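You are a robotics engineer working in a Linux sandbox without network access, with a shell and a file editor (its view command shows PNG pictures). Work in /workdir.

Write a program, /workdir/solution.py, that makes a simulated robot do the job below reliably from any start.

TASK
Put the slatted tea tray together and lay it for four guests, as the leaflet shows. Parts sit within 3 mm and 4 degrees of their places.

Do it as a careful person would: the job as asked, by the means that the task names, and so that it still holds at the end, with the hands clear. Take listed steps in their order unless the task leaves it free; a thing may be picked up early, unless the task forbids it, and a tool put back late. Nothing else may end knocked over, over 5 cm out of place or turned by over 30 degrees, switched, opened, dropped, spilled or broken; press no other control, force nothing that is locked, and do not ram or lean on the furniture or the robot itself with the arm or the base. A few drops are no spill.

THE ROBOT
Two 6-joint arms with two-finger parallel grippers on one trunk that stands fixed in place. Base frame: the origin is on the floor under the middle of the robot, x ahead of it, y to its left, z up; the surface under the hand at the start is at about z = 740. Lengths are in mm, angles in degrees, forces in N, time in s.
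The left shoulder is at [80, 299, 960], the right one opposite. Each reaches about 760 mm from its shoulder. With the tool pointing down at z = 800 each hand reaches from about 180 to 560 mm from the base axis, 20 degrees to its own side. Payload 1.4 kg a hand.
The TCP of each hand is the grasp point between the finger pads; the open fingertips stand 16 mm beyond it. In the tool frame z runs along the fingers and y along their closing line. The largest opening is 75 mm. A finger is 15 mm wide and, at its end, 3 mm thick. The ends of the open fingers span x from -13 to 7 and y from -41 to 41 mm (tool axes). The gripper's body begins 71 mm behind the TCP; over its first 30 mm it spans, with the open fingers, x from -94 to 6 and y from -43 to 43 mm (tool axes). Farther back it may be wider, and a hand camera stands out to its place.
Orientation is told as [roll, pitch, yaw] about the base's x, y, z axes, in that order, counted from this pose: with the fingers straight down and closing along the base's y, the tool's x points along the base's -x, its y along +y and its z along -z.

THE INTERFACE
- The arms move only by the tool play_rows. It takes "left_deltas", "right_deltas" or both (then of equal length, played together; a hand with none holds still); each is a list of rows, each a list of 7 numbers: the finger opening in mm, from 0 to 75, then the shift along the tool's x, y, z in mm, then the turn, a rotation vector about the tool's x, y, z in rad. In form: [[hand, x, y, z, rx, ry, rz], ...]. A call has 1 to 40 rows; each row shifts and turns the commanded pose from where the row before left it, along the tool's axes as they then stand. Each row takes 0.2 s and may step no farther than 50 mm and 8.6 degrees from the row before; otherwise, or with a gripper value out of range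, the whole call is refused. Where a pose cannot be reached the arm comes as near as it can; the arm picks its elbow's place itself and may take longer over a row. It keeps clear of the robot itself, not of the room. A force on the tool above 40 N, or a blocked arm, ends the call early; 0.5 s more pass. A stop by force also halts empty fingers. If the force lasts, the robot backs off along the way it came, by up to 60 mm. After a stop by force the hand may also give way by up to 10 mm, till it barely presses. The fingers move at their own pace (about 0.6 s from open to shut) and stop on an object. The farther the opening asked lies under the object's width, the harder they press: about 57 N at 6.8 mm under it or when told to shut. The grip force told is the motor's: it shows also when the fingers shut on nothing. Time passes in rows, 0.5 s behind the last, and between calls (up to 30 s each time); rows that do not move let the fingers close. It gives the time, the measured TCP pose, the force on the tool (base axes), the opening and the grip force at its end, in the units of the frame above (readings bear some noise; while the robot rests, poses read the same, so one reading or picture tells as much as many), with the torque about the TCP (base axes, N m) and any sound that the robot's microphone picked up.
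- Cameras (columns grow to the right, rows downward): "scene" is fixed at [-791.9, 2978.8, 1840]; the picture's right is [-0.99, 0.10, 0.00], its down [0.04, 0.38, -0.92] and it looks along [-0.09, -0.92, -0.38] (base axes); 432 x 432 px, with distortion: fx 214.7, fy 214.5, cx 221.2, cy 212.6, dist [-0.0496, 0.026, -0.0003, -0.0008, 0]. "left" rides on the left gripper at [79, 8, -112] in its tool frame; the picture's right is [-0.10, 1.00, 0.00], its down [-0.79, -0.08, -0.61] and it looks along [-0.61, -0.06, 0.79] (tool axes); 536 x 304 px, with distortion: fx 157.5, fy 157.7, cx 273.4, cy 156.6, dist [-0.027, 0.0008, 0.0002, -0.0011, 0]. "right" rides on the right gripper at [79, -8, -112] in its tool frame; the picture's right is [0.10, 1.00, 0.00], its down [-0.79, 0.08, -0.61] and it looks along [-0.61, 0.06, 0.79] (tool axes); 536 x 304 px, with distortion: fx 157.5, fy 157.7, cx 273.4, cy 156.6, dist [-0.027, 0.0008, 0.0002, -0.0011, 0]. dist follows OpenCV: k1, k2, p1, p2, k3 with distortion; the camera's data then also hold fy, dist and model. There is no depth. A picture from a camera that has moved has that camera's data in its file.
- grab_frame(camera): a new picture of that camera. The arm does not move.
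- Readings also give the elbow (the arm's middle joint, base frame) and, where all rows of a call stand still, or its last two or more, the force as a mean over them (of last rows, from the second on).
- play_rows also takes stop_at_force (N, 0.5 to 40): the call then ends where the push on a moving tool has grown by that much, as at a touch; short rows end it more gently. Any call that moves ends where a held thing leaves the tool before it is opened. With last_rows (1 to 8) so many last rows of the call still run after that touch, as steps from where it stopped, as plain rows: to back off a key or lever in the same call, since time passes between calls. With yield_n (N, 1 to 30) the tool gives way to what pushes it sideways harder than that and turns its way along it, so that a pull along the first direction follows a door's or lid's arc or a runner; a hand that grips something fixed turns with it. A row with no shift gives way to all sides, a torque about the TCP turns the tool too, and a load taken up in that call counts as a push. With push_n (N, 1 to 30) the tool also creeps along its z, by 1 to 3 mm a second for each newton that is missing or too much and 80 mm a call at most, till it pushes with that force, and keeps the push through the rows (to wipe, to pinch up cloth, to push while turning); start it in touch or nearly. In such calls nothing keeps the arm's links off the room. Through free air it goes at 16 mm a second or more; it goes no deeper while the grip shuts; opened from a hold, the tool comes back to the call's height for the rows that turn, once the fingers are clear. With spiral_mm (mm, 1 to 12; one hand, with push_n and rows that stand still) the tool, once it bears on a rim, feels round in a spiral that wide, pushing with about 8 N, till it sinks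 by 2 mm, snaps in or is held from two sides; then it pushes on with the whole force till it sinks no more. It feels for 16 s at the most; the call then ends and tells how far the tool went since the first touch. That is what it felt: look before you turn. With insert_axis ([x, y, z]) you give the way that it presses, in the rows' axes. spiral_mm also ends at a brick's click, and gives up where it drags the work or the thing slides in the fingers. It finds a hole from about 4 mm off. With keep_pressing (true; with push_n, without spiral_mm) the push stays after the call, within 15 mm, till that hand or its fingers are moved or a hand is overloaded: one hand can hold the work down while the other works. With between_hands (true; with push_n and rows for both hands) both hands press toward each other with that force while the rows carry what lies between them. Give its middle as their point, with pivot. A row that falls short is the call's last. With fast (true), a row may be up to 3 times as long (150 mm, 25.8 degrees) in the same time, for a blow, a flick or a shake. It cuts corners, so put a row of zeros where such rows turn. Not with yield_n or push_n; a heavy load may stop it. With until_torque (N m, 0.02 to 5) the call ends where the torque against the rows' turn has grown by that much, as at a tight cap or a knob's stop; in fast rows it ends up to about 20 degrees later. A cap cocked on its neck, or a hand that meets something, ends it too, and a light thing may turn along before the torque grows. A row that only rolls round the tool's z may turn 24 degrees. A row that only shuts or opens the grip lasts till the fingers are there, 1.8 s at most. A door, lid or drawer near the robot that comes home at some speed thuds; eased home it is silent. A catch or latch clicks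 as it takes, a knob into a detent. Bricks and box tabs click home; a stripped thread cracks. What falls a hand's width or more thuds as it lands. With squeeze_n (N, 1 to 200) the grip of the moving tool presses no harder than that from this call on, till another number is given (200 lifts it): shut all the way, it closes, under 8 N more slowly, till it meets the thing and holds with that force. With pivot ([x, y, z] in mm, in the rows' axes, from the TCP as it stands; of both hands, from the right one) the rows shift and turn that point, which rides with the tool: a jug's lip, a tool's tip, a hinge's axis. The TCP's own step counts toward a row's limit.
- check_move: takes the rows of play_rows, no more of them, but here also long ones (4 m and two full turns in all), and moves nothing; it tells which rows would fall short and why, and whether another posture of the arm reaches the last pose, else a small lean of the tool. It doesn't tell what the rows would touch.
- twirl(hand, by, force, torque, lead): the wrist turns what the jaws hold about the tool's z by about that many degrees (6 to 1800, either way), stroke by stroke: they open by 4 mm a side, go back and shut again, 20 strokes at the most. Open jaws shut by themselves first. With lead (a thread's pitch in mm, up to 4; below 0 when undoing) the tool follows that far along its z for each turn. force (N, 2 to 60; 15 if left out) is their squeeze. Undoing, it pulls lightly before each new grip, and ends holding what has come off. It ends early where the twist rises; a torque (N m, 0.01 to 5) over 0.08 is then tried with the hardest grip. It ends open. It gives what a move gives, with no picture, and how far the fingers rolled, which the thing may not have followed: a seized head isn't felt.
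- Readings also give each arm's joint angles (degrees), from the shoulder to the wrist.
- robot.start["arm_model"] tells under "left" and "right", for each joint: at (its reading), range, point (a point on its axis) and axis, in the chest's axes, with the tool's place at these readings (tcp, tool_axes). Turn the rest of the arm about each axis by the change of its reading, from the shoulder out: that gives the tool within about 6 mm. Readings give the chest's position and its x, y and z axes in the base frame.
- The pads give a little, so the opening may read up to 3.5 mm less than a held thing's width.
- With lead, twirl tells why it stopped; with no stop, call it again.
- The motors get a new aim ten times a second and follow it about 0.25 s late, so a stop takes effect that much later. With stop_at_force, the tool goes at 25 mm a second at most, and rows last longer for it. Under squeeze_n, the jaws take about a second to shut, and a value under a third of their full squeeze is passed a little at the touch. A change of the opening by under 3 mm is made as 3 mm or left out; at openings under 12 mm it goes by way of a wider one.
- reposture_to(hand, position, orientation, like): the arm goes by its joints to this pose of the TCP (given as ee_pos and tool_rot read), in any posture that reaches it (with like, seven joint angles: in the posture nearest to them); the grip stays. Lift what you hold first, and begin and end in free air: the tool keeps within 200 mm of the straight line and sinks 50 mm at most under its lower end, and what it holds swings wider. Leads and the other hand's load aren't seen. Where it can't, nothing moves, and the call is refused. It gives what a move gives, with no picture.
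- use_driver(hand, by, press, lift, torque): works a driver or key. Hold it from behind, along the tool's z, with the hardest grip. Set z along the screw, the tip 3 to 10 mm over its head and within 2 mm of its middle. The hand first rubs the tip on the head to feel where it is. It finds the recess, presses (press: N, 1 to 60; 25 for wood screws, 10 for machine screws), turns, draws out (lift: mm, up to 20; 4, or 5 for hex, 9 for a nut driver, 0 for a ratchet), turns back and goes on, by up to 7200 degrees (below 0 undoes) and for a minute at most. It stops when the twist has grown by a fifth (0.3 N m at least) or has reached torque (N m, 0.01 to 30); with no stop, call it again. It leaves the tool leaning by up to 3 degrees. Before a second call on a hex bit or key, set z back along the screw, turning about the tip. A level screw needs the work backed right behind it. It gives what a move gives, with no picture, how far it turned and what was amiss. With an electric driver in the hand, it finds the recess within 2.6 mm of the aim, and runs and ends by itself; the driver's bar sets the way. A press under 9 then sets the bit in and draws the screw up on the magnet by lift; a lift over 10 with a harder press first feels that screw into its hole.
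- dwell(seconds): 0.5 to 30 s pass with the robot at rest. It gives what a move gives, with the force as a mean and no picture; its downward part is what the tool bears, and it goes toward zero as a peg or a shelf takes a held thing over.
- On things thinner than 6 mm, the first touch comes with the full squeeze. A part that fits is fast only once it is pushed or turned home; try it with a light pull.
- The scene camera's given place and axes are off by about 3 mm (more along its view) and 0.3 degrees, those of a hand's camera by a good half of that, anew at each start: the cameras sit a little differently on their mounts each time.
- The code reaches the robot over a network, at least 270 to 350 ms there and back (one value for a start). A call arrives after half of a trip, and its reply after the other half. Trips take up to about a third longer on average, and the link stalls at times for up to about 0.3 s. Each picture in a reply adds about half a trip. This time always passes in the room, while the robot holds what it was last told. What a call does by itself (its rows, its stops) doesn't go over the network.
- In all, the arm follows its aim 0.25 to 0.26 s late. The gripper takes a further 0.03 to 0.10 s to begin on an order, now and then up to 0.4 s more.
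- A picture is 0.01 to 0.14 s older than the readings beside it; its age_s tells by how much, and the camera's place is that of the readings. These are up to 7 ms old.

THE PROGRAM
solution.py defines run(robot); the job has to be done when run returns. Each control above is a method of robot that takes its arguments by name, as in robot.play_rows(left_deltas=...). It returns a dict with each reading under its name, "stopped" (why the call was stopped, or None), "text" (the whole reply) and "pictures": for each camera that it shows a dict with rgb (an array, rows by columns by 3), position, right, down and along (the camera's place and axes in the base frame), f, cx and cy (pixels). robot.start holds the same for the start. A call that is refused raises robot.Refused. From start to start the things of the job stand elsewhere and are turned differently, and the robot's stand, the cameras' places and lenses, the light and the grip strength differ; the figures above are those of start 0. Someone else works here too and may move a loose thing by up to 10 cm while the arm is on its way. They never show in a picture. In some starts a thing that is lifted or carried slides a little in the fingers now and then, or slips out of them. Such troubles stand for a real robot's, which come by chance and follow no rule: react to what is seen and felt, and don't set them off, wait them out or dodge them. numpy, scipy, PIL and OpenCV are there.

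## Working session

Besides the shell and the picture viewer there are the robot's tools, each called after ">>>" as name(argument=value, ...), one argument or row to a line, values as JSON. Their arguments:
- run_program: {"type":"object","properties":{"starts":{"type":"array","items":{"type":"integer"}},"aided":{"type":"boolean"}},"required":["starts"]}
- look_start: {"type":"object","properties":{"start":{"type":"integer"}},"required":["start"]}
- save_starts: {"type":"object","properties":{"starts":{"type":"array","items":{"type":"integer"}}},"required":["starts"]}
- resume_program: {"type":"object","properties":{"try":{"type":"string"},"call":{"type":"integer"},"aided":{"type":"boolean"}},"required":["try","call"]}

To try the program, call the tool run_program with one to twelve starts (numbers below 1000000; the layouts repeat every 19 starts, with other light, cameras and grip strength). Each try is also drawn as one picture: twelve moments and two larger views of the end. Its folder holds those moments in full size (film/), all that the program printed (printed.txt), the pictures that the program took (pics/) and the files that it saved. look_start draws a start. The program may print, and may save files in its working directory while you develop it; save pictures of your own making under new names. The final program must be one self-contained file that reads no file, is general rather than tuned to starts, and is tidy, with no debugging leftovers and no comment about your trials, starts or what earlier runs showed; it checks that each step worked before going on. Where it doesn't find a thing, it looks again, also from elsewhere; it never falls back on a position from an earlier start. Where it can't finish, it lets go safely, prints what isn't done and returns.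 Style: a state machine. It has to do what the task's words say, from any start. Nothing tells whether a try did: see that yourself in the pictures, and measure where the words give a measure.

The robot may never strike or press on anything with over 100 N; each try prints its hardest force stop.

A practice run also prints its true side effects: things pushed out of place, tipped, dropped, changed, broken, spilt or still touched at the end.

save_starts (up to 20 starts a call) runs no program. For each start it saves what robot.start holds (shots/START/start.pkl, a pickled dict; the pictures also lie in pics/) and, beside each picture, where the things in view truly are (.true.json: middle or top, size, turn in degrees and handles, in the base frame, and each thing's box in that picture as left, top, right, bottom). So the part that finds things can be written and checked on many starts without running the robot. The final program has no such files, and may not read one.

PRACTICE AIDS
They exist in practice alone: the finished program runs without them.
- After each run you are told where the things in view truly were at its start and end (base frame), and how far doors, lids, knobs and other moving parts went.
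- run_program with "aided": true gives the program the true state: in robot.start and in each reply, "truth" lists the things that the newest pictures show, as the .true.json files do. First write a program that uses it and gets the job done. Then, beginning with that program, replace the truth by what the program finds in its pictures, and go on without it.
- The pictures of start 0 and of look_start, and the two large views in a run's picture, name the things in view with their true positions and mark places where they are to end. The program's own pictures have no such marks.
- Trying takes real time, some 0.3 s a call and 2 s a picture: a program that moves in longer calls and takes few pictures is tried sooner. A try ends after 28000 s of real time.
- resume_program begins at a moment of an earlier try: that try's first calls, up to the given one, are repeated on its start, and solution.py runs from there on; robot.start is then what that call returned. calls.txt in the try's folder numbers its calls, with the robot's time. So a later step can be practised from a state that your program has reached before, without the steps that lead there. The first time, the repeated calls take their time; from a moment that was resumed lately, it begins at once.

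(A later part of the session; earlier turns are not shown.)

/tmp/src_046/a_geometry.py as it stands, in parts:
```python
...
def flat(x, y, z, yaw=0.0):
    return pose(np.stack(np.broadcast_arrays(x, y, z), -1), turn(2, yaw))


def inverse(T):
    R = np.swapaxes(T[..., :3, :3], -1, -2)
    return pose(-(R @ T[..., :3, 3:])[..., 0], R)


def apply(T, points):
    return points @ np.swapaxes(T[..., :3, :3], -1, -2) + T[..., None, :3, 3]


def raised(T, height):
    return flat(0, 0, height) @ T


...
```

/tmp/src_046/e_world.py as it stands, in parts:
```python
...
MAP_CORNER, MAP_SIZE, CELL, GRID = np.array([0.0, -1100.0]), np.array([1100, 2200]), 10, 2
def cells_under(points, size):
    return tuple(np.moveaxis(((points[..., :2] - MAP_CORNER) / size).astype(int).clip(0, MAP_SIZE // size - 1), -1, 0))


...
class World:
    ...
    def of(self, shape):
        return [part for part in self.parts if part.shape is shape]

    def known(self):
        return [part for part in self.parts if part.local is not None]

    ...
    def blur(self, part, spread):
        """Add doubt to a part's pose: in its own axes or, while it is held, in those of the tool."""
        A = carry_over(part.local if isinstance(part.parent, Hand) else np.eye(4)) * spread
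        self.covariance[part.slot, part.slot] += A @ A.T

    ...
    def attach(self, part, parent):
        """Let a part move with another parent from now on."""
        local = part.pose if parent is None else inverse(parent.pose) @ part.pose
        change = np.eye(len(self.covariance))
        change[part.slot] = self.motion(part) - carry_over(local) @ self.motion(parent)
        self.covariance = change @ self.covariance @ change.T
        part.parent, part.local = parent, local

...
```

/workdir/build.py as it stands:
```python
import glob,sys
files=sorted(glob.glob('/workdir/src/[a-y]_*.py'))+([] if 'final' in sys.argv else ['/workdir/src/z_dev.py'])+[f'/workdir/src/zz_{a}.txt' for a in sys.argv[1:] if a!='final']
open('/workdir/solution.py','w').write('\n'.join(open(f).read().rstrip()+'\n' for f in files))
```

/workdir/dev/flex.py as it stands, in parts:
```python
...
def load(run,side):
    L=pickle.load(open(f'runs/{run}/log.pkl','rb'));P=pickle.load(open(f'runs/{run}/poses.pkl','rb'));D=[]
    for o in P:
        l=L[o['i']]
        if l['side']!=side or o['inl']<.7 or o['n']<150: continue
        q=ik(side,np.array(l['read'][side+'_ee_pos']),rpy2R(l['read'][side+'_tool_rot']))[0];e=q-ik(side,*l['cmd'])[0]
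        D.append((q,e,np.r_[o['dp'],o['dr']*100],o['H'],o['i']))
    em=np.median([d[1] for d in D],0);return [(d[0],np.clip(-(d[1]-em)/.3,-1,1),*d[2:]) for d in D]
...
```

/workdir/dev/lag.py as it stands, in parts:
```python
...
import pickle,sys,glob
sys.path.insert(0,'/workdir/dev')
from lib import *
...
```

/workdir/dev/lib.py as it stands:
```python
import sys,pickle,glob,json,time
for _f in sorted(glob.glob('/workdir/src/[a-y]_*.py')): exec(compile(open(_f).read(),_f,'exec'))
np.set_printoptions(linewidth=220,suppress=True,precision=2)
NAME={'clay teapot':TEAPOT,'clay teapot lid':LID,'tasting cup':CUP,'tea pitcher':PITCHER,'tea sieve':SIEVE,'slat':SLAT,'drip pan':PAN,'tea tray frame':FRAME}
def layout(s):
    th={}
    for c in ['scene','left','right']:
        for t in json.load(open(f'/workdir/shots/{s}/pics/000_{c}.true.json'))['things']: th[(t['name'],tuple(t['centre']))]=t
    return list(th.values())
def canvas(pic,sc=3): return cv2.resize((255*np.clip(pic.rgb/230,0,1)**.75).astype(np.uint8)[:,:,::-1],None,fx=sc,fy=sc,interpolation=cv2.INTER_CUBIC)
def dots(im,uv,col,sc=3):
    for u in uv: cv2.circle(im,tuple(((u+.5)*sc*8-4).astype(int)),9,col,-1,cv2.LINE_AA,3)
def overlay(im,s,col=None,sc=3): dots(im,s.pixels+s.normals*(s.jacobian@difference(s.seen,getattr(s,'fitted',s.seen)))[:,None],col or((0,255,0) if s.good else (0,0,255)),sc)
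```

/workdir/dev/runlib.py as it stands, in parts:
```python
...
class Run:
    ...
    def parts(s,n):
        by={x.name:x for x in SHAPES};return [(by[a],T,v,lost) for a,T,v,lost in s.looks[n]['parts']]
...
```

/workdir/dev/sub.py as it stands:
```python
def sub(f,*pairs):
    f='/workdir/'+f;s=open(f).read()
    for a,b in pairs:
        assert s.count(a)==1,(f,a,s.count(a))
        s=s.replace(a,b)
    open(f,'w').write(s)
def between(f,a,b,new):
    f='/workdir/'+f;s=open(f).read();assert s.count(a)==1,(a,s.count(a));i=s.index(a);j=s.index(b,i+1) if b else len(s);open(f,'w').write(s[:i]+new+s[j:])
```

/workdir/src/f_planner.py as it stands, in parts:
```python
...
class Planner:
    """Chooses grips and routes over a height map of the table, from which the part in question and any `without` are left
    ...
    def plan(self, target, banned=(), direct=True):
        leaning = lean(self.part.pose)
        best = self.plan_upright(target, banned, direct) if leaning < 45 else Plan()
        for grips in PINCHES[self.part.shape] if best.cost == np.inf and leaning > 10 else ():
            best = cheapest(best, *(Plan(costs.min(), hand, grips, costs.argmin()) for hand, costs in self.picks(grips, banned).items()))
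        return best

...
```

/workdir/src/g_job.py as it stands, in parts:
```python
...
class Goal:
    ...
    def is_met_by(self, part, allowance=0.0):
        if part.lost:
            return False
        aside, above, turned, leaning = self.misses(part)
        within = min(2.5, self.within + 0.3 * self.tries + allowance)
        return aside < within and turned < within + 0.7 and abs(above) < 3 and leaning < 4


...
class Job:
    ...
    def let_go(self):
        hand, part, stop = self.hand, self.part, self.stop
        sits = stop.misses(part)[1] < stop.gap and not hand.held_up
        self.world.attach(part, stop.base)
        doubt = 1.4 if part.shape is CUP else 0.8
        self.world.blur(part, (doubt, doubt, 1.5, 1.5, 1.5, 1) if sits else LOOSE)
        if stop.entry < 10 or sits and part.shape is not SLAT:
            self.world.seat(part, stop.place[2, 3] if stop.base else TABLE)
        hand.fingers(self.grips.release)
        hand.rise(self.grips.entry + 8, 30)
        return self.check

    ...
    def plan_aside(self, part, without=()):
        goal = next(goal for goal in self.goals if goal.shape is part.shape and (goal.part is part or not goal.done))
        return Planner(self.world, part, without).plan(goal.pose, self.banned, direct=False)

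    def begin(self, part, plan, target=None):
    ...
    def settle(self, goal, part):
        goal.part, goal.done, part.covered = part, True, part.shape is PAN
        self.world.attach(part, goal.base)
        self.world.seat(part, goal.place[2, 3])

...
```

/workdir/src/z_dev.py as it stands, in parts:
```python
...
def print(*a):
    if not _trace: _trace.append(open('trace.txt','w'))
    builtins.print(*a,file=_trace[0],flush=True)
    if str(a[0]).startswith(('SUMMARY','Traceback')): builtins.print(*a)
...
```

```bash
cd /workdir && cat > /tmp/e.py <<'E'
import sys;sys.path.insert(0,'/workdir/dev')
from sub import sub
sub('src/g_job.py',
('''        goal = next(goal for goal in self.goals if goal.shape is part.shape and (goal.part is part or not goal.done))
        return Planner(self.world, part, without).plan(goal.pose, self.banned, direct=False)
''','''        """How to move a part to a spot on the table, from which it can be brought over the tray later on."""
        return Planner(self.world, part, without).plan(raised(self.world.frame.pose, 150), self.banned, direct=False)
'''))
E
python3 /tmp/e.py; cat src/zz_from.txt src/zz_top.txt; grep -n "" runs/046_start364/calls.txt | sed -n '975,990p' | cut -c1-120; grep -n "no way" -B6 runs/046_start364/trace.txt | head -12 | cut -c1-150
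```

```text
def DEV(job,rec):
    job.goals=[g for g in job.goals if g.shape not in (PAN,SLAT)]
def DEV(job,rec):
    rng=np.random.default_rng(int(abs(rec.start['left_ee_pos'][0]*1000+rec.start['right_ee_pos'][1]*77))+1)
    by={g.name:g for g in job.goals};job.goals=[by[n] for n in TOPPLE];todo=set(TOPPLE);rounds={}
    carry,reach=job.carry,job.reach
    for sh in {g.shape for g in job.goals}:
        for f in GRIPS[sh]: f.cost0=f.cost;f.cost=f.cost+60*(f.held[:,2,0]<0.25)
    def topple():
        g,hand,part=job.goal,job.hand,job.part
        if g.name not in todo: return carry()
        todo.discard(g.name);job.world.look(hand);P=Planner(job.world,part);held=inverse(part.local);spots=P.free_spots()
        if part.shape.period!=360: spots=(spots[:,None]@symmetries(part.shape)[::1 if part.shape.period else 3]).reshape(-1,4,4)
        spots=spots[length(spots[:,:2,3]-part.pose[:2,3])<300];opts=[]
        for a in (90,-90,80,-80,70,-70,60,-60):
            A=pose(R=(held@pose(R=turn(1,a))@inverse(held))[:3,:3]);A=pose((0,0,10-apply(A,part.shape.extremes)[:,2].min()))@A
            T=spots@A@held;opts+=list(T[P.costs(hand,T,75)<70])
            if len(opts)>20: break
        for f in GRIPS[part.shape]: f.cost=f.cost0
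        if not opts: print('SUMMARY no topple',g.name);job.lay_down();return job.search
        T=opts[rng.integers(len(opts))];hand.follow(P.route(hand,raised(T,30)));hand.shift(T)
        print(f'   DROP {g.name} from {part.pose[:3,3]} lean {lean(part.pose):.0f}');rounds[g.name]=[]
        hand.fingers(75);hand.shift(hand.pose@flat(0,0,-35));hand.rise(50);hand.fingers(0);raise Trouble('practice drop')
    def reach2():
        g=job.goal
        if g.name not in todo:
            if lean(job.part.pose)<10 or len(rounds.get(g.name,[]))>=6:
                print('SUMMARY',g.name,'leans',rounds.get(g.name),'now',round(lean(job.part.pose)));g.done,g.part,g.is_met_by=True,job.part,lambda *a:True
                return job.choose
            rounds.setdefault(g.name,[]).append(round(lean(job.part.pose)))
        return reach()
    topple.__name__,reach2.__name__='carry','reach';job.carry,job.reach=topple,reach2;job.inspect=job.finish
TOPPLE=['teapot','cup 1']
975:975 1481.9 s play_rows
976:976 1482.2 s grab_frame
977:977 1484.4 s play_rows
978:978 1484.8 s grab_frame
979:979 1486.7 s play_rows
980:980 1487.0 s grab_frame
981:981 1488.5 s play_rows
982:982 1488.8 s grab_frame
983:983 1490.3 s play_rows
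984:984 1491.6 s play_rows
985:985 1491.9 s grab_frame
986:986 1493.6 s play_rows
987:987 1495.1 s play_rows
988:988 1495.4 s grab_frame
989:989 1497.5 s play_rows
990:990 1497.9 s grab_frame
515-    985 r see 12F P0.80   est [1.3 0.1 6.3] yaw -0.0 lean 0.3 TRUE [ 0.8 -0.4  5. ] yaw 0.0 tilt 2 inhand [ 0.1  0.4  1.4 -0.9  1.9  0.1]
516-    988 r see 13F P0.85   est [0.3 0.3 6.8] yaw 0.0 lean 0.2 TRUE [0.1 0.3 6. ] yaw 0.0 tilt 2 inhand [ 0.1  0.4  1.5 -0.8  1.8  0.1]
517-    990 r see 12F P0.79   est [0.6 0.3 1.4] yaw -0.0 lean 0.3 TRUE [ 0.8 -0.4  0. ] yaw 0.0 tilt 1 inhand [ 0.2  0.4  1.5 -0.8  2.5  0.1]
518-  1502s check width 56.8
519-    994 r see 14F P0.96   est [ 0.6 -0.6  0. ] yaw -0.0 lean 0.0 TRUE [ 0.8 -0.4  0. ] yaw 0.0 tilt 0 M[410.6  24.7 804.6] L0 T[418.0, 33.0, 804.0
520-    996 r see 14F P1.00   est [ 0.5 -0.5  0. ] yaw -0.0 lean 0.0 TRUE [ 0.8 -0.4  0. ] yaw 0.0 tilt 0 M[410.7  24.7 804.6] L0 T[418.0, 33.0, 804.0
521:no way to take the cup to its place
--
523-    998 r see 11F -- ['cup']  M[604.2 -29.3 755.9] L0 T[612.0, -17.0, 756.0] -39.0 0
524-   1001 l see 14F -- ['cup']  M[604.2 -29.2 755.9] L0 T[612.0, -17.0, 756.0] -39.0 0
525-   1003 l see 14F -- ['cup']  M[604.3 -29.2 755.9] L0 T[612.0, -17.0, 756.0] -39.0 0
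526-   1006 r see 12F -- ['cup']  M[604.3 -29.2 755.9] L0 T[612.0, -17.0, 756.0] -39.0 0
```

```bash
cd /workdir/dev && cat > mkres.py <<'E'
# mkres.py RUN CALL : practice hook that seeds the world for resume_program
from runlib import *
import base64,zlib
R=Run(sys.argv[1]);n=max(k for k in R.looks if k<=int(sys.argv[2]));P=R.parts(n)
blob=base64.b64encode(zlib.compress(pickle.dumps(([(s.name,T.tolist()) for s,T,v,l in P],np.sign(R.L['bare']-R.L['white']).astype(np.int8).tolist())))).decode()
open('/workdir/src/zz_res.txt','w').write(f'''def DEV(job,rec):
    import base64,zlib
    P,m=pickle.loads(zlib.decompress(base64.b64decode("{blob}")));W=job.world;m=np.array(m);W.bare+=3*(m>0);W.white+=3*(m<0)
    for name,T in P:
        p=next(p for p in W.parts if p.shape.name==name and p.local is None);p.local=np.array(T);p.hits=3;W.occupied[cells_under(apply(p.pose,p.shape.skin),CELL)]=True
    for g in job.goals:
        for p in W.of(g.shape):
            if not g.done and g.is_met_by(p,2): job.settle(g,p);W.blur(p,(.5,.5,0,0,0,.5))
    for p in W.known():
        if p.parent is None: W.blur(p,(4,4,0,0,0,1))
    for c in {[t['centre'][:2] for t in layout(int(sys.argv[1].split('start')[1])%19) if t['name'] in NAME]}: W.occupied[cells_under(np.array([c],float),CELL)]=True
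''')
E
python3 mkres.py 046_start364 996 && cd .. && python3 build.py res && wc -c src/zz_res.txt
```

```text
5474 src/zz_res.txt
```

>>> resume_program(
  try="046_start364",
  call=996,
  aided=true,
)

```text
start 364: the program ran to its end; ended at 2076 s after 350 calls; force stops 0; side effects: none; picture: runs/047_start364/film.png
truly, at the start (base frame, mm): drip pan middle [644.0, 195.0, 752.0], turned -52.0 degrees; slat middle [209.0, -121.0, 746.0], turned -52.0 degrees; slat middle [236.0, -198.0, 746.0], turned -44.0 degrees; slat middle [342.0, -176.0, 746.0], turned -47.0 degrees; slat middle [354.0, -240.0, 746.0], turned -49.0 degrees; slat middle [423.0, -276.0, 746.0], turned -47.0 degrees; slat middle [465.0, -411.0, 746.0], turned 32.0 degrees; clay teapot middle [802.0, 307.0, 768.0], turned 14.0 degrees; clay teapot lid middle [694.0, 362.0, 754.0], turned 7.0 degrees; tea pitcher middle [413.0, -466.0, 773.0], turned -47.0 degrees; tea sieve middle [253.0, -379.0, 753.0], turned 44.0 degrees; tasting cup middle [699.0, 1.0, 756.0], turned 34.0 degrees; tasting cup middle [635.0, -73.0, 756.0], turned -37.0 degrees; tasting cup middle [593.0, -151.0, 756.0], turned -35.0 degrees; tasting cup middle [531.0, -193.0, 756.0], turned -120.0 degrees; tea tray frame middle [474.0, 21.0, 764.0], turned -135.0 degrees
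truly, at the end (base frame, mm): drip pan middle [474.0, 22.0, 760.0], turned -135.0 degrees; slat middle [404.0, -49.0, 782.0], turned 45.0 degrees; slat middle [545.0, 92.0, 782.0], turned 45.0 degrees; slat middle [517.0, 63.0, 782.0], turned 45.0 degrees; slat middle [489.0, 35.0, 782.0], turned 45.0 degrees; slat middle [459.0, 7.0, 782.0], turned 45.0 degrees; slat middle [433.0, -21.0, 782.0], turned 45.0 degrees; clay teapot middle [540.0, 40.0, 816.0], turned -134.0 degrees; clay teapot lid middle [540.0, 42.0, 851.0], turned -38.0 degrees; tea pitcher middle [455.0, -47.0, 821.0], turned 45.0 degrees; tea sieve middle [457.0, -46.0, 853.0], turned -73.0 degrees; tasting cup middle [418.0, 33.0, 804.0], turned 108.0 degrees; tasting cup middle [505.0, 121.0, 804.0], turned 0.0 degrees; tasting cup middle [462.0, 77.0, 804.0], turned 19.0 degrees; tasting cup middle [375.0, -11.0, 804.0], turned 21.0 degrees
SUMMARY troubles 0 states 72 mem 218 [('drip pan', 0), ('slat 1', 0), ('slat 2', 0), ('slat 3', 0), ('slat 4', 0), ('slat 5', 0), ('slat 6', 0), ('pitcher', 0), ('sieve', 0), ('cup 2', 0), ('cup 3', 0)] undone []
```

```bash
cd /workdir && grep -E "reach|make_way|no way|search|inspect|laid" runs/047_start364/trace.txt | cut -c1-170; sed -n '/reach lid/,$p' runs/047_start364/trace.txt | tail -28 | sed -E 's/ +/ /g; s/ inhand.*//; s/ grasp \[[^]]*\]//' | cut -c1-170
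```

```text
no way to take the cup to its place
  1557s search 
   MEM search 142 -> 215
no way to take the cup to its place
  1591s search 
  1624s make_way 
  1634s reach cup 4 left fam 0 at [499.5 111.2 788.5] lean 0 tilt 0 to ('table', array([545., 225.]))
  1674s make_way 
  1674s reach cup 4 left fam 0 at [535.1  28.  837.2] lean 0 tilt 30 to ('table', array([ 335., -135.]))
  1727s make_way 
  1727s reach cup 4 left fam 0 at [533.9  28.5 788.4] lean 0 tilt 30 to ('table', array([635., 195.]))
  1762s make_way 
  1762s reach cup 4 left fam 0 at [603.4 -28.8 740. ] lean 0 tilt 38 to ('table', array([275., -75.]))
  1807s reach teapot left fam 0 at [635.1 195.5 740. ] lean 0 tilt 30 to ('teapot', array([533. ,  29.4]))
  1862s reach lid left fam 0 at [ 334.6 -132.5  739.9] lean 0 tilt 30 to ('lid', array([533.6,  28.7]))
  1958s reach cup 1 left fam 0 at [276.9 -77.6 740. ] lean 0 tilt 0 to ('cup 1', array([500.1, 111.3]))
  2017s reach cup 4 left fam 0 at [545.2 227.2 740. ] lean 0 tilt 0 to ('cup 4', array([365.9, -17.8]))
  2056s inspect 
The tray is laid.
 304 l see 11F P0.95 est [-2.7 5.5 11.1] yaw 0.0 lean 1.1 TRUE [-1.8 4.6 10. ] yaw -0.0 tilt 0
 307 l see 11F P0.98 est [-0.6 1.8 11.5] yaw -0.0 lean 0.6 TRUE [-0.3 0.3 11. ] yaw -0.0 tilt 0
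 310 l see 11F P1.00 est [ 0.5 -0.3 4.9] yaw -0.0 lean 0.3 TRUE [ 0.4 -0.4 4. ] yaw -0.0 tilt 1
 312 l see 11F P1.00 est [ 0.9 -0.8 0.9] yaw 0.0 lean 0.3 TRUE [ 1.1 -1.1 0. ] yaw -0.0 tilt 1
 2010s check width 56.1
 316 l see 11F P0.98 est [ 1.1 -1.3 0. ] yaw 0.0 lean 0.0 TRUE [ 1.1 -1.1 0. ] yaw -0.0 tilt 0 M[497.9 111.6 804.5] L0 T[505.0, 121.0, 804.0] 0.0 0
 318 l see 11F P0.98 est [ 1.1 -1.2 0. ] yaw 0.0 lean 0.0 TRUE [ 1.1 -1.1 0. ] yaw -0.0 tilt 0 M[498. 111.5 804.6] L0 T[505.0, 121.0, 804.0] 0.0 0
 320 l see 13F P0.94 est [ 0.9 -1.3 0. ] yaw 0.0 lean 0.0 TRUE [ 1.1 -1.1 0. ] yaw -0.0 tilt 0 M[498.1 111.7 804.6] L0 T[505.0, 121.0, 804.0] 0.0 0
 2017s reach cup 4 left fam 0 at [545.2 227.2 740. ] lean 0 tilt 0 to ('cup 4', array([365.9, -17.8]))
 322 l see 3F P1.00 M[545.1 227.1 756. ] L0 T[550.0, 237.0, 756.0] -111.0 0
 2021s grasp 
 324 l see 2F P1.00 M[545.1 227.1 756. ] L0 T[550.0, 237.0, 756.0] -111.0 0
 326 l see 2F P1.00 M[545.1 227.1 756. ] L0 T[550.0, 237.0, 756.0] -111.0 0
 2032s carry width 46.9
 329 l see 2F P0.77
 332 l see 8F P1.00 est [-1.9 -0.1 21.5] yaw -0.0 lean 0.3 TRUE [-2.5 0.3 21. ] yaw -0.0 tilt 1
 2043s set_down 
 334 l see 8F P1.00 est [-0.7 -0.1 6.3] yaw -0.0 lean 0.3 TRUE [-1.1 0.3 6. ] yaw -0.0 tilt 1
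 336 l see 8F P0.98 est [0.5 0.5 0.2] yaw 0.0 lean 0.1 TRUE [0.3 0.3 0. ] yaw -0.0 tilt 0
 2052s check width 56.1
 340 l see 9F P1.00 est [0.5 0.5 0. ] yaw -0.0 lean 0.0 TRUE [0.3 0.3 0. ] yaw -0.0 tilt 0 M[365.9 -18.4 804.6] L0 T[375.0, -11.0, 804.0] 21.0 0
 342 l see 10F P1.00 est [0.4 0.5 0. ] yaw 0.0 lean 0.0 TRUE [0.3 0.3 0. ] yaw -0.0 tilt 0 M[366.1 -18.3 804.6] L0 T[375.0, -11.0, 804.0] 21.0 0
 2056s inspect 
 344 l see 15F P0.96 est [0.4 0.5 0. ] yaw -0.0 lean 0.0 TRUE [0.3 0.3 0. ] yaw -0.0 tilt 0
 347 r see 15F P1.00 est [ 0.5 0.6 -0. ] yaw -0.0 lean 0.0 TRUE [0.3 0.3 0. ] yaw -0.0 tilt 0
 2070s finish 
The tray is laid.
SUMMARY troubles 0 states 72 mem 218 [('drip pan', 0), ('slat 1', 0), ('slat 2', 0), ('slat 3', 0), ('slat 4', 0), ('slat 5', 0), ('slat 6', 0), ('pitcher', 0), ('sieve',
```

```bash
cd /workdir && sed -n '/1807s reach teapot/,/reach cup 1/p' runs/047_start364/trace.txt | sed -E 's/ +/ /g; s/ inhand.*//; s/ grasp \[[^]]*\]//' | grep -v "^ [0-9]* [lr] see [0-9F ]*P[0-9.]* M" | cut -c1-150; cat dev/fin.py dev/dist.py
```

```text
 1807s reach teapot left fam 0 at [635.1 195.5 740. ] lean 0 tilt 30 to ('teapot', array([533. , 29.4]))
 1813s grasp 
 1844s carry width 58.4
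 189 l see 5F P0.80
 191 l see 9F P0.79 est [ 2. -3.2 19.3] yaw -0.4 lean 0.9 TRUE [ 2.7 -1.8 19.5] yaw -1.0 tilt 1
 1848s set_down 
 193 l see 11F P0.77 est [ 0.7 -0.2 6.5] yaw 0.1 lean 0.1 TRUE [2. 0.4 6.5] yaw -1.0 tilt 0
 195 l see 11F P0.68 est [ 0.3 0.8 -0.3] yaw 0.2 lean 0.2 TRUE [ 1.3 1.1 -0.5] yaw -1.0 tilt 0
 1858s check width 66.3
 199 l see 9F P0.84 est [-0. 1. 0.] yaw -0.5 lean 0.0 TRUE [ 1.3 1.1 -0.5] yaw -1.0 tilt 0 M[533.8 28.4 817. ] L0 T[541.0, 38.0, 816.0] -136.0 0
 201 l see 8F P0.83 est [-0.1 0.9 0. ] yaw -0.5 lean 0.0 TRUE [ 1.3 1.1 -0.5] yaw -1.0 tilt 0 M[533.9 28.5 817. ] L0 T[541.0, 38.0, 816.0] -136.0 0
 1862s reach lid left fam 0 at [ 334.6 -132.5 739.9] lean 0 tilt 30 to ('lid', array([533.6, 28.7]))
 1867s grasp 
 1887s carry width 12.9
 219 l see 11F P0.93
 221 l see 12F P0.88 est [ 4.7 1.3 36. ] yaw -0.0 lean 1.2 TRUE [ 2.8 1.5 36. ] yaw 0.0 tilt 1
 1895s set_down 
 223 l see 13F P0.96 est [ 0.3 -1.2 9.5] yaw -0.0 lean 0.1 TRUE [-0.7 -0.7 11. ] yaw 0.0 tilt 1
 226 l see 13F P0.92 est [-2. 2.4 15.5] yaw -0.0 lean 0.9 TRUE [-3.6 2.1 17. ] yaw 0.0 tilt 0
 229 l see 13F P1.00 est [-0.4 -0.6 10.6] yaw -0.0 lean 0.1 TRUE [-1.4 -1.4 13. ] yaw 0.0 tilt 1
 232 l see 13F P0.88 est [-1.5 1.8 15.2] yaw -0.0 lean 0.5 TRUE [-2.1 0.7 17. ] yaw 0.0 tilt 1
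 235 l see 13F P0.92 est [-0. 0.8 12. ] yaw 0.0 lean 0.4 TRUE [-1.4 -0. 14. ] yaw 0.0 tilt 1
 237 l see 13F P0.81 est [-1.1 1.2 -1. ] yaw -0.0 lean 0.4 TRUE [-2.1 0.7 1. ] yaw 0.0 tilt 1
 239 l see 13F P0.96 est [-0.2 0.3 15.5] yaw 0.0 lean 1.0 TRUE [-1.4 0. 17. ] yaw 0.0 tilt 2
 241 l see 13F P0.96 est [-0. 1.2 15.4] yaw -0.0 lean 0.4 TRUE [-1.4 0. 18. ] yaw -0.0 tilt 1
 244 l see 13F P0.96 est [-0.3 2.2 16.1] yaw 0.0 lean 0.5 TRUE [-1.4 0. 19. ] yaw -0.0 tilt 0
 247 l see 13F P0.88 est [ 0.8 -0.3 12.8] yaw -0.0 lean 0.1 TRUE [-0.7 -2.1 16. ] yaw -0.0 tilt 1
 250 l see 13F P0.96 est [ 0.1 -0.6 9.7] yaw -0.0 lean 0.0 TRUE [-0.7 -2.1 13. ] yaw -0.0 tilt 1
 253 l see 13F P0.96 est [ 0. 0.9 14.1] yaw 0.0 lean 0.5 TRUE [-1.4 -1.4 17. ] yaw -0.0 tilt 1
 255 l see 13F P0.85 est [-1.5 1.9 -1.7] yaw -0.0 lean 0.2 TRUE [-2.8 0. 0. ] yaw -0.0 tilt 1
 257 l see 13F P0.96 est [-1.4 0.8 12.9] yaw 0.0 lean 0.8 TRUE [-2.1 -0.7 16. ] yaw 0.0 tilt 1
 259 l see 13F P0.96 est [-0.9 2.6 16.5] yaw 0.0 lean 0.9 TRUE [-1.4 0. 20. ] yaw 0.0 tilt 0
 262 l see 13F P0.96 est [ 1. -0.4 12.3] yaw -0.0 lean 0.2 TRUE [ 0.7 -2.1 15. ] yaw 0.0 tilt 1
 265 l see 13F P0.96 est [-0. 0.2 10.2] yaw -0.0 lean 0.2 TRUE [-0.7 -2.1 13. ] yaw 0.0 tilt 1
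 268 l see 13F P0.92 est [ 0.3 0.1 12.7] yaw 0.0 lean 0.2 TRUE [-0.7 -2.1 16. ] yaw 0.0 tilt 1
 270 l see 13F P0.81 est [-0.5 0.4 -0.4] yaw -0.0 lean 0.6 TRUE [-1.4 -1.4 2. ] yaw 0.0 tilt 1
 1955s check width 20.8
 274 l see 12F P0.87 est [-0.6 -1.4 -0.1] yaw 0.0 lean 0.0 TRUE [-1.4 -1.4 0. ] yaw 0.0 tilt 0 M[532.6 31.1 851.3] L0 T[540.0, 42.0, 851.0] -38.0 0
 276 l see 11F P0.98 est [-0.6 -1.3 -0.1] yaw -0.0 lean 0.0 TRUE [-1.4 -1.4 0. ] yaw 0.0 tilt 0 M[532.6 31.2 851.3] L0 T[540.0, 42.0, 851.0] -38.0 0
 1958s reach cup 1 left fam 0 at [276.9 -77.6 740. ] lean 0 tilt 0 to ('cup 1', array([500.1, 111.3]))
# worst true errors at the end of aided runs, from the last truth of each part
import sys,os
from runlib import *
for name in sorted(os.listdir('/workdir/runs')):
    if not name.startswith(tuple(sys.argv[1:])) or not os.path.exists(f'/workdir/runs/{name}/log.pkl'): continue
    L=pickle.load(open(f'/workdir/runs/{name}/log.pkl','rb'));ts=[l['truth'] for l in L['looks'] if l['state']=='inspect' and l['truth']][-2:]
    if not ts: print(name,'no inspect');continue
    T={(t['name'],*np.round(np.array(t['centre'][:2])/15)):t for tt in ts for t in tt if t['name'] in NAME};F=[t for t in T.values() if t['name']=='tea tray frame'][0];B=inverse(flat(*F['centre'][:2],0,F['yaw']));w={}
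    G={PAN:[(0,0,760,0)],SLAT:[(x,0,782,0) for x in range(-100,101,40)],TEAPOT:[(-59,35,816,0)],PITCHER:[(60,35,821,180)],LID:[(-60,35,851,0)],SIEVE:[(60,35,853,0)],CUP:[(x,-47,804,0) for x in (-93,-31,31,93)]}
    for t in T.values():
        sh=NAME[t['name']]
        if sh is FRAME: continue
        p=apply(B,np.array([t['centre']]))[0];g=min(G[sh],key=lambda g:length(p-g[:3]));w[sh.name]=np.maximum(w.get(sh.name,0),(length(p-g[:3]),abs(wrap(t['yaw']-F['yaw']-g[3],sh.period)) if sh.period else 0,t['tilt']))
    print(name,' '.join(f"{k[-7:]} {v[0]:.1f}"+(f'/{v[1]:.0f}' if v[1] else '')+(f' TILT{v[2]}' if v[2]>1 else '')+('!!' if v[0]>2.7 or v[1]>3 else '') for k,v in w.items()))
# signed true errors in the frame's axes, averaged over all looks after the part was done
import sys,os
from runlib import *
G={PAN:[(0,0,760)],SLAT:[(x,0,782) for x in range(-100,101,40)],TEAPOT:[(-59,35,816)],PITCHER:[(60,35,821)],LID:[(-60,35,851)],SIEVE:[(60,35,853)],CUP:[(x,-47,804) for x in (-93,-31,31,93)]}
E={}
for name in sorted(os.listdir('/workdir/runs')):
    if not name.startswith(tuple(sys.argv[1:])) or not os.path.exists(f'/workdir/runs/{name}/log.pkl'): continue
    L=pickle.load(open(f'/workdir/runs/{name}/log.pkl','rb'));ls=[l for l in L['looks'] if l['state']=='inspect' and l['truth']][-2:]
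    if not ls: continue
    T={(t['name'],*np.round(np.array(t['centre'][:2])/15)):t for l in ls for t in l['truth'] if t['name'] in NAME};F=[t for t in T.values() if t['name']=='tea tray frame'][0]
    if abs(F['yaw']+90)>5: continue
    B=inverse(flat(*F['centre'][:2],0,F['yaw']));P=ls[-1]['parts'];Fe=P[0][1]
    for t in T.values():
        sh=NAME[t['name']]
        if sh is FRAME: continue
        p=apply(B,np.array([t['centre']]))[0];g=min(G[sh],key=lambda g:length(p-g))
        e=min([(inverse(Fe)@U)[:2,3]+((1,0) if sh is TEAPOT else 0) for n,U,_,_ in P if n==sh.name],key=lambda e:length(e-g[:2]))
        E.setdefault(sh.name+(str(g[0]) if sh is CUP else ''),[]).append(np.r_[(p-g)[:2],e-g[:2]])
np.set_printoptions(precision=2,suppress=True)
for k,a in sorted(E.items()):
    a=np.array(a);d=a[:,:2]-a[:,2:];print(f'{k:9s}',len(a),'true mean',a[:,:2].mean(0),'sd',a[:,:2].std(0),'| est mean',a[:,2:].mean(0),'sd',a[:,2:].std(0),'| diff mean',d.mean(0),'sd',d.std(0),'max',length(a[:,:2]).max().round(1))
```

```bash
cd /workdir/dev && python3 - <<'E'
from runlib import *
L=pickle.load(open('/workdir/runs/047_start364/log.pkl','rb'))
for l in L['looks']:
    if l['n'] in (199,201,223,237,255,270,274,276,316,340,344,347):
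        P=l['parts'];F=inverse(P[0][1]);T={t['name']:t for t in l['truth']}
        f=T.get('tea tray frame');B=inverse(flat(*f['centre'][:2],0,f['yaw']));o=[]
        for n,tn,g in (('teapot','clay teapot',(-60,35)),('lid','clay teapot lid',(-60,35)),('pitcher','tea pitcher',(60,35)),('sieve','tea sieve',(60,35))):
            U=[p[1] for p in P if p[0]==n][0];t=T.get(tn)
            o.append(f"{n[:3]} {(F@U)[:2,3]-g} T {t and apply(B,np.array([t['centre']]))[0,:2]-g-((1,0) if n=='teapot' else 0)}".replace('  ',' '))
        print(l['n'],l['side'][0],f['centre'],f['yaw'],*o)
E
```

```text
199 l [474.0, 22.0, 764.0] -135.0 tea [-0.  0.95] T [0.31 1.06] lid [255.13 -20.96] T [255.16 -20.86] pit [ 1.32 -0.23] T [2.23 0.36] sie [0.47 1.15] T [0.1 1.06]
201 l [474.0, 22.0, 764.0] -135.0 tea [-0.09 0.88] T [0.31 1.06] lid [255.12 -20.94] T [255.16 -20.86] pit [ 1.31 -0.25] T [2.23 0.36] sie [0.46 1.11] T [0.1 1.06]
223 l [474.0, 22.0, 764.0] -135.0 tea [0.13 1.14] T [0.31 1.06] lid [ 0.23 -0.85] T [0.6 0.36] pit [ 1.47 -0.31] T [2.23 0.36] sie [0.46 0.9 ] T [0.1 1.06]
237 l [474.0, 22.0, 764.0] -135.0 tea [0.01 1.44] T [0.31 1.06] lid [-1.11 1.69] T [-0.81 1.77] pit [ 1.42 -0.04] T [2.23 0.36] sie [0.57 1.21] T [0.1 1.06]
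255 l [474.0, 22.0, 764.0] -135.0 tea [-0.02 0.71] T [ 0.31 -0.35] lid [-1.56 1.93] T [-1.52 -0.35] pit [1.46 0.13] T [2.23 0.36] sie [0.74 1.45] T [0.1 1.06]
270 l [474.0, 22.0, 764.0] -135.0 tea [-0.28 0.12] T [-0.4 -1.06] lid [-0.73 0.08] T [-0.81 -2.47] pit [1.55 0.24] T [2.23 0.36] sie [0.92 1.58] T [0.1 1.06]
274 l [474.0, 22.0, 764.0] -135.0 tea [-0.32 0.06] T [-0.4 -1.06] lid [-0.8 -1.67] T [-0.81 -2.47] pit [1.56 0.25] T [2.23 0.36] sie [0.95 1.59] T [0.1 1.06]
276 l [474.0, 22.0, 764.0] -135.0 tea [-0.33 -0.01] T [-0.4 -1.06] lid [-0.83 -1.64] T [-0.81 -2.47] pit [1.58 0.28] T [2.23 0.36] sie [0.98 1.6 ] T [0.1 1.06]
316 l [474.0, 22.0, 764.0] -135.0 tea [-0.7 -0.69] T [-0.4 -1.06] lid [-1.19 -2.18] T [-0.81 -2.47] pit [1.51 0.34] T [2.23 0.36] sie [0.9 1.7] T [0.1 1.06]
340 l [474.0, 22.0, 764.0] -135.0 tea [-0.75 -0.83] T [-0.4 -1.06] lid [-1.25 -2.34] T [-0.81 -2.47] pit [1.4 0.39] T [2.23 0.36] sie [0.78 1.79] T [0.1 1.06]
344 l [474.0, 22.0, 764.0] -135.0 tea [-0.75 -0.93] T [-0.4 -1.06] lid [-1.26 -2.46] T [-0.81 -2.47] pit [1.38 0.33] T [2.23 0.36] sie [0.78 1.68] T [0.1 1.06]
347 r [474.0, 22.0, 764.0] -135.0 tea [-0.74 -0.94] T [-0.4 -1.06] lid [-1.25 -2.47] T [-0.81 -2.47] pit [1.31 0.33] T [2.23 0.36] sie [0.63 1.58] T [0.1 1.06]
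```

```bash
cd /workdir && cat > /tmp/e.py <<'E'
import sys;sys.path.insert(0,'/workdir/dev')
from sub import sub
sub('src/g_job.py',
('''        self.world.attach(part, stop.base)
        doubt =''','''        if stop.under:
            self.world.blur(stop.base, (0.8, 0.8, 0, 0, 0, 0.4))
        self.world.attach(part, stop.base)
        doubt ='''))
E
python3 /tmp/e.py && python3 build.py && rm -rf runs/0[0-3]*/pics runs/0[0-3]*/film && du -sh runs && python3 -c "print([(s,s%19) for s in (288,269,345,383,402,421,257,258,259,260,261,262)])"
```

```text
5.7G	runs
[(288, 3), (269, 3), (345, 3), (383, 3), (402, 3), (421, 3), (257, 10), (258, 11), (259, 12), (260, 13), (261, 14), (262, 15)]
```

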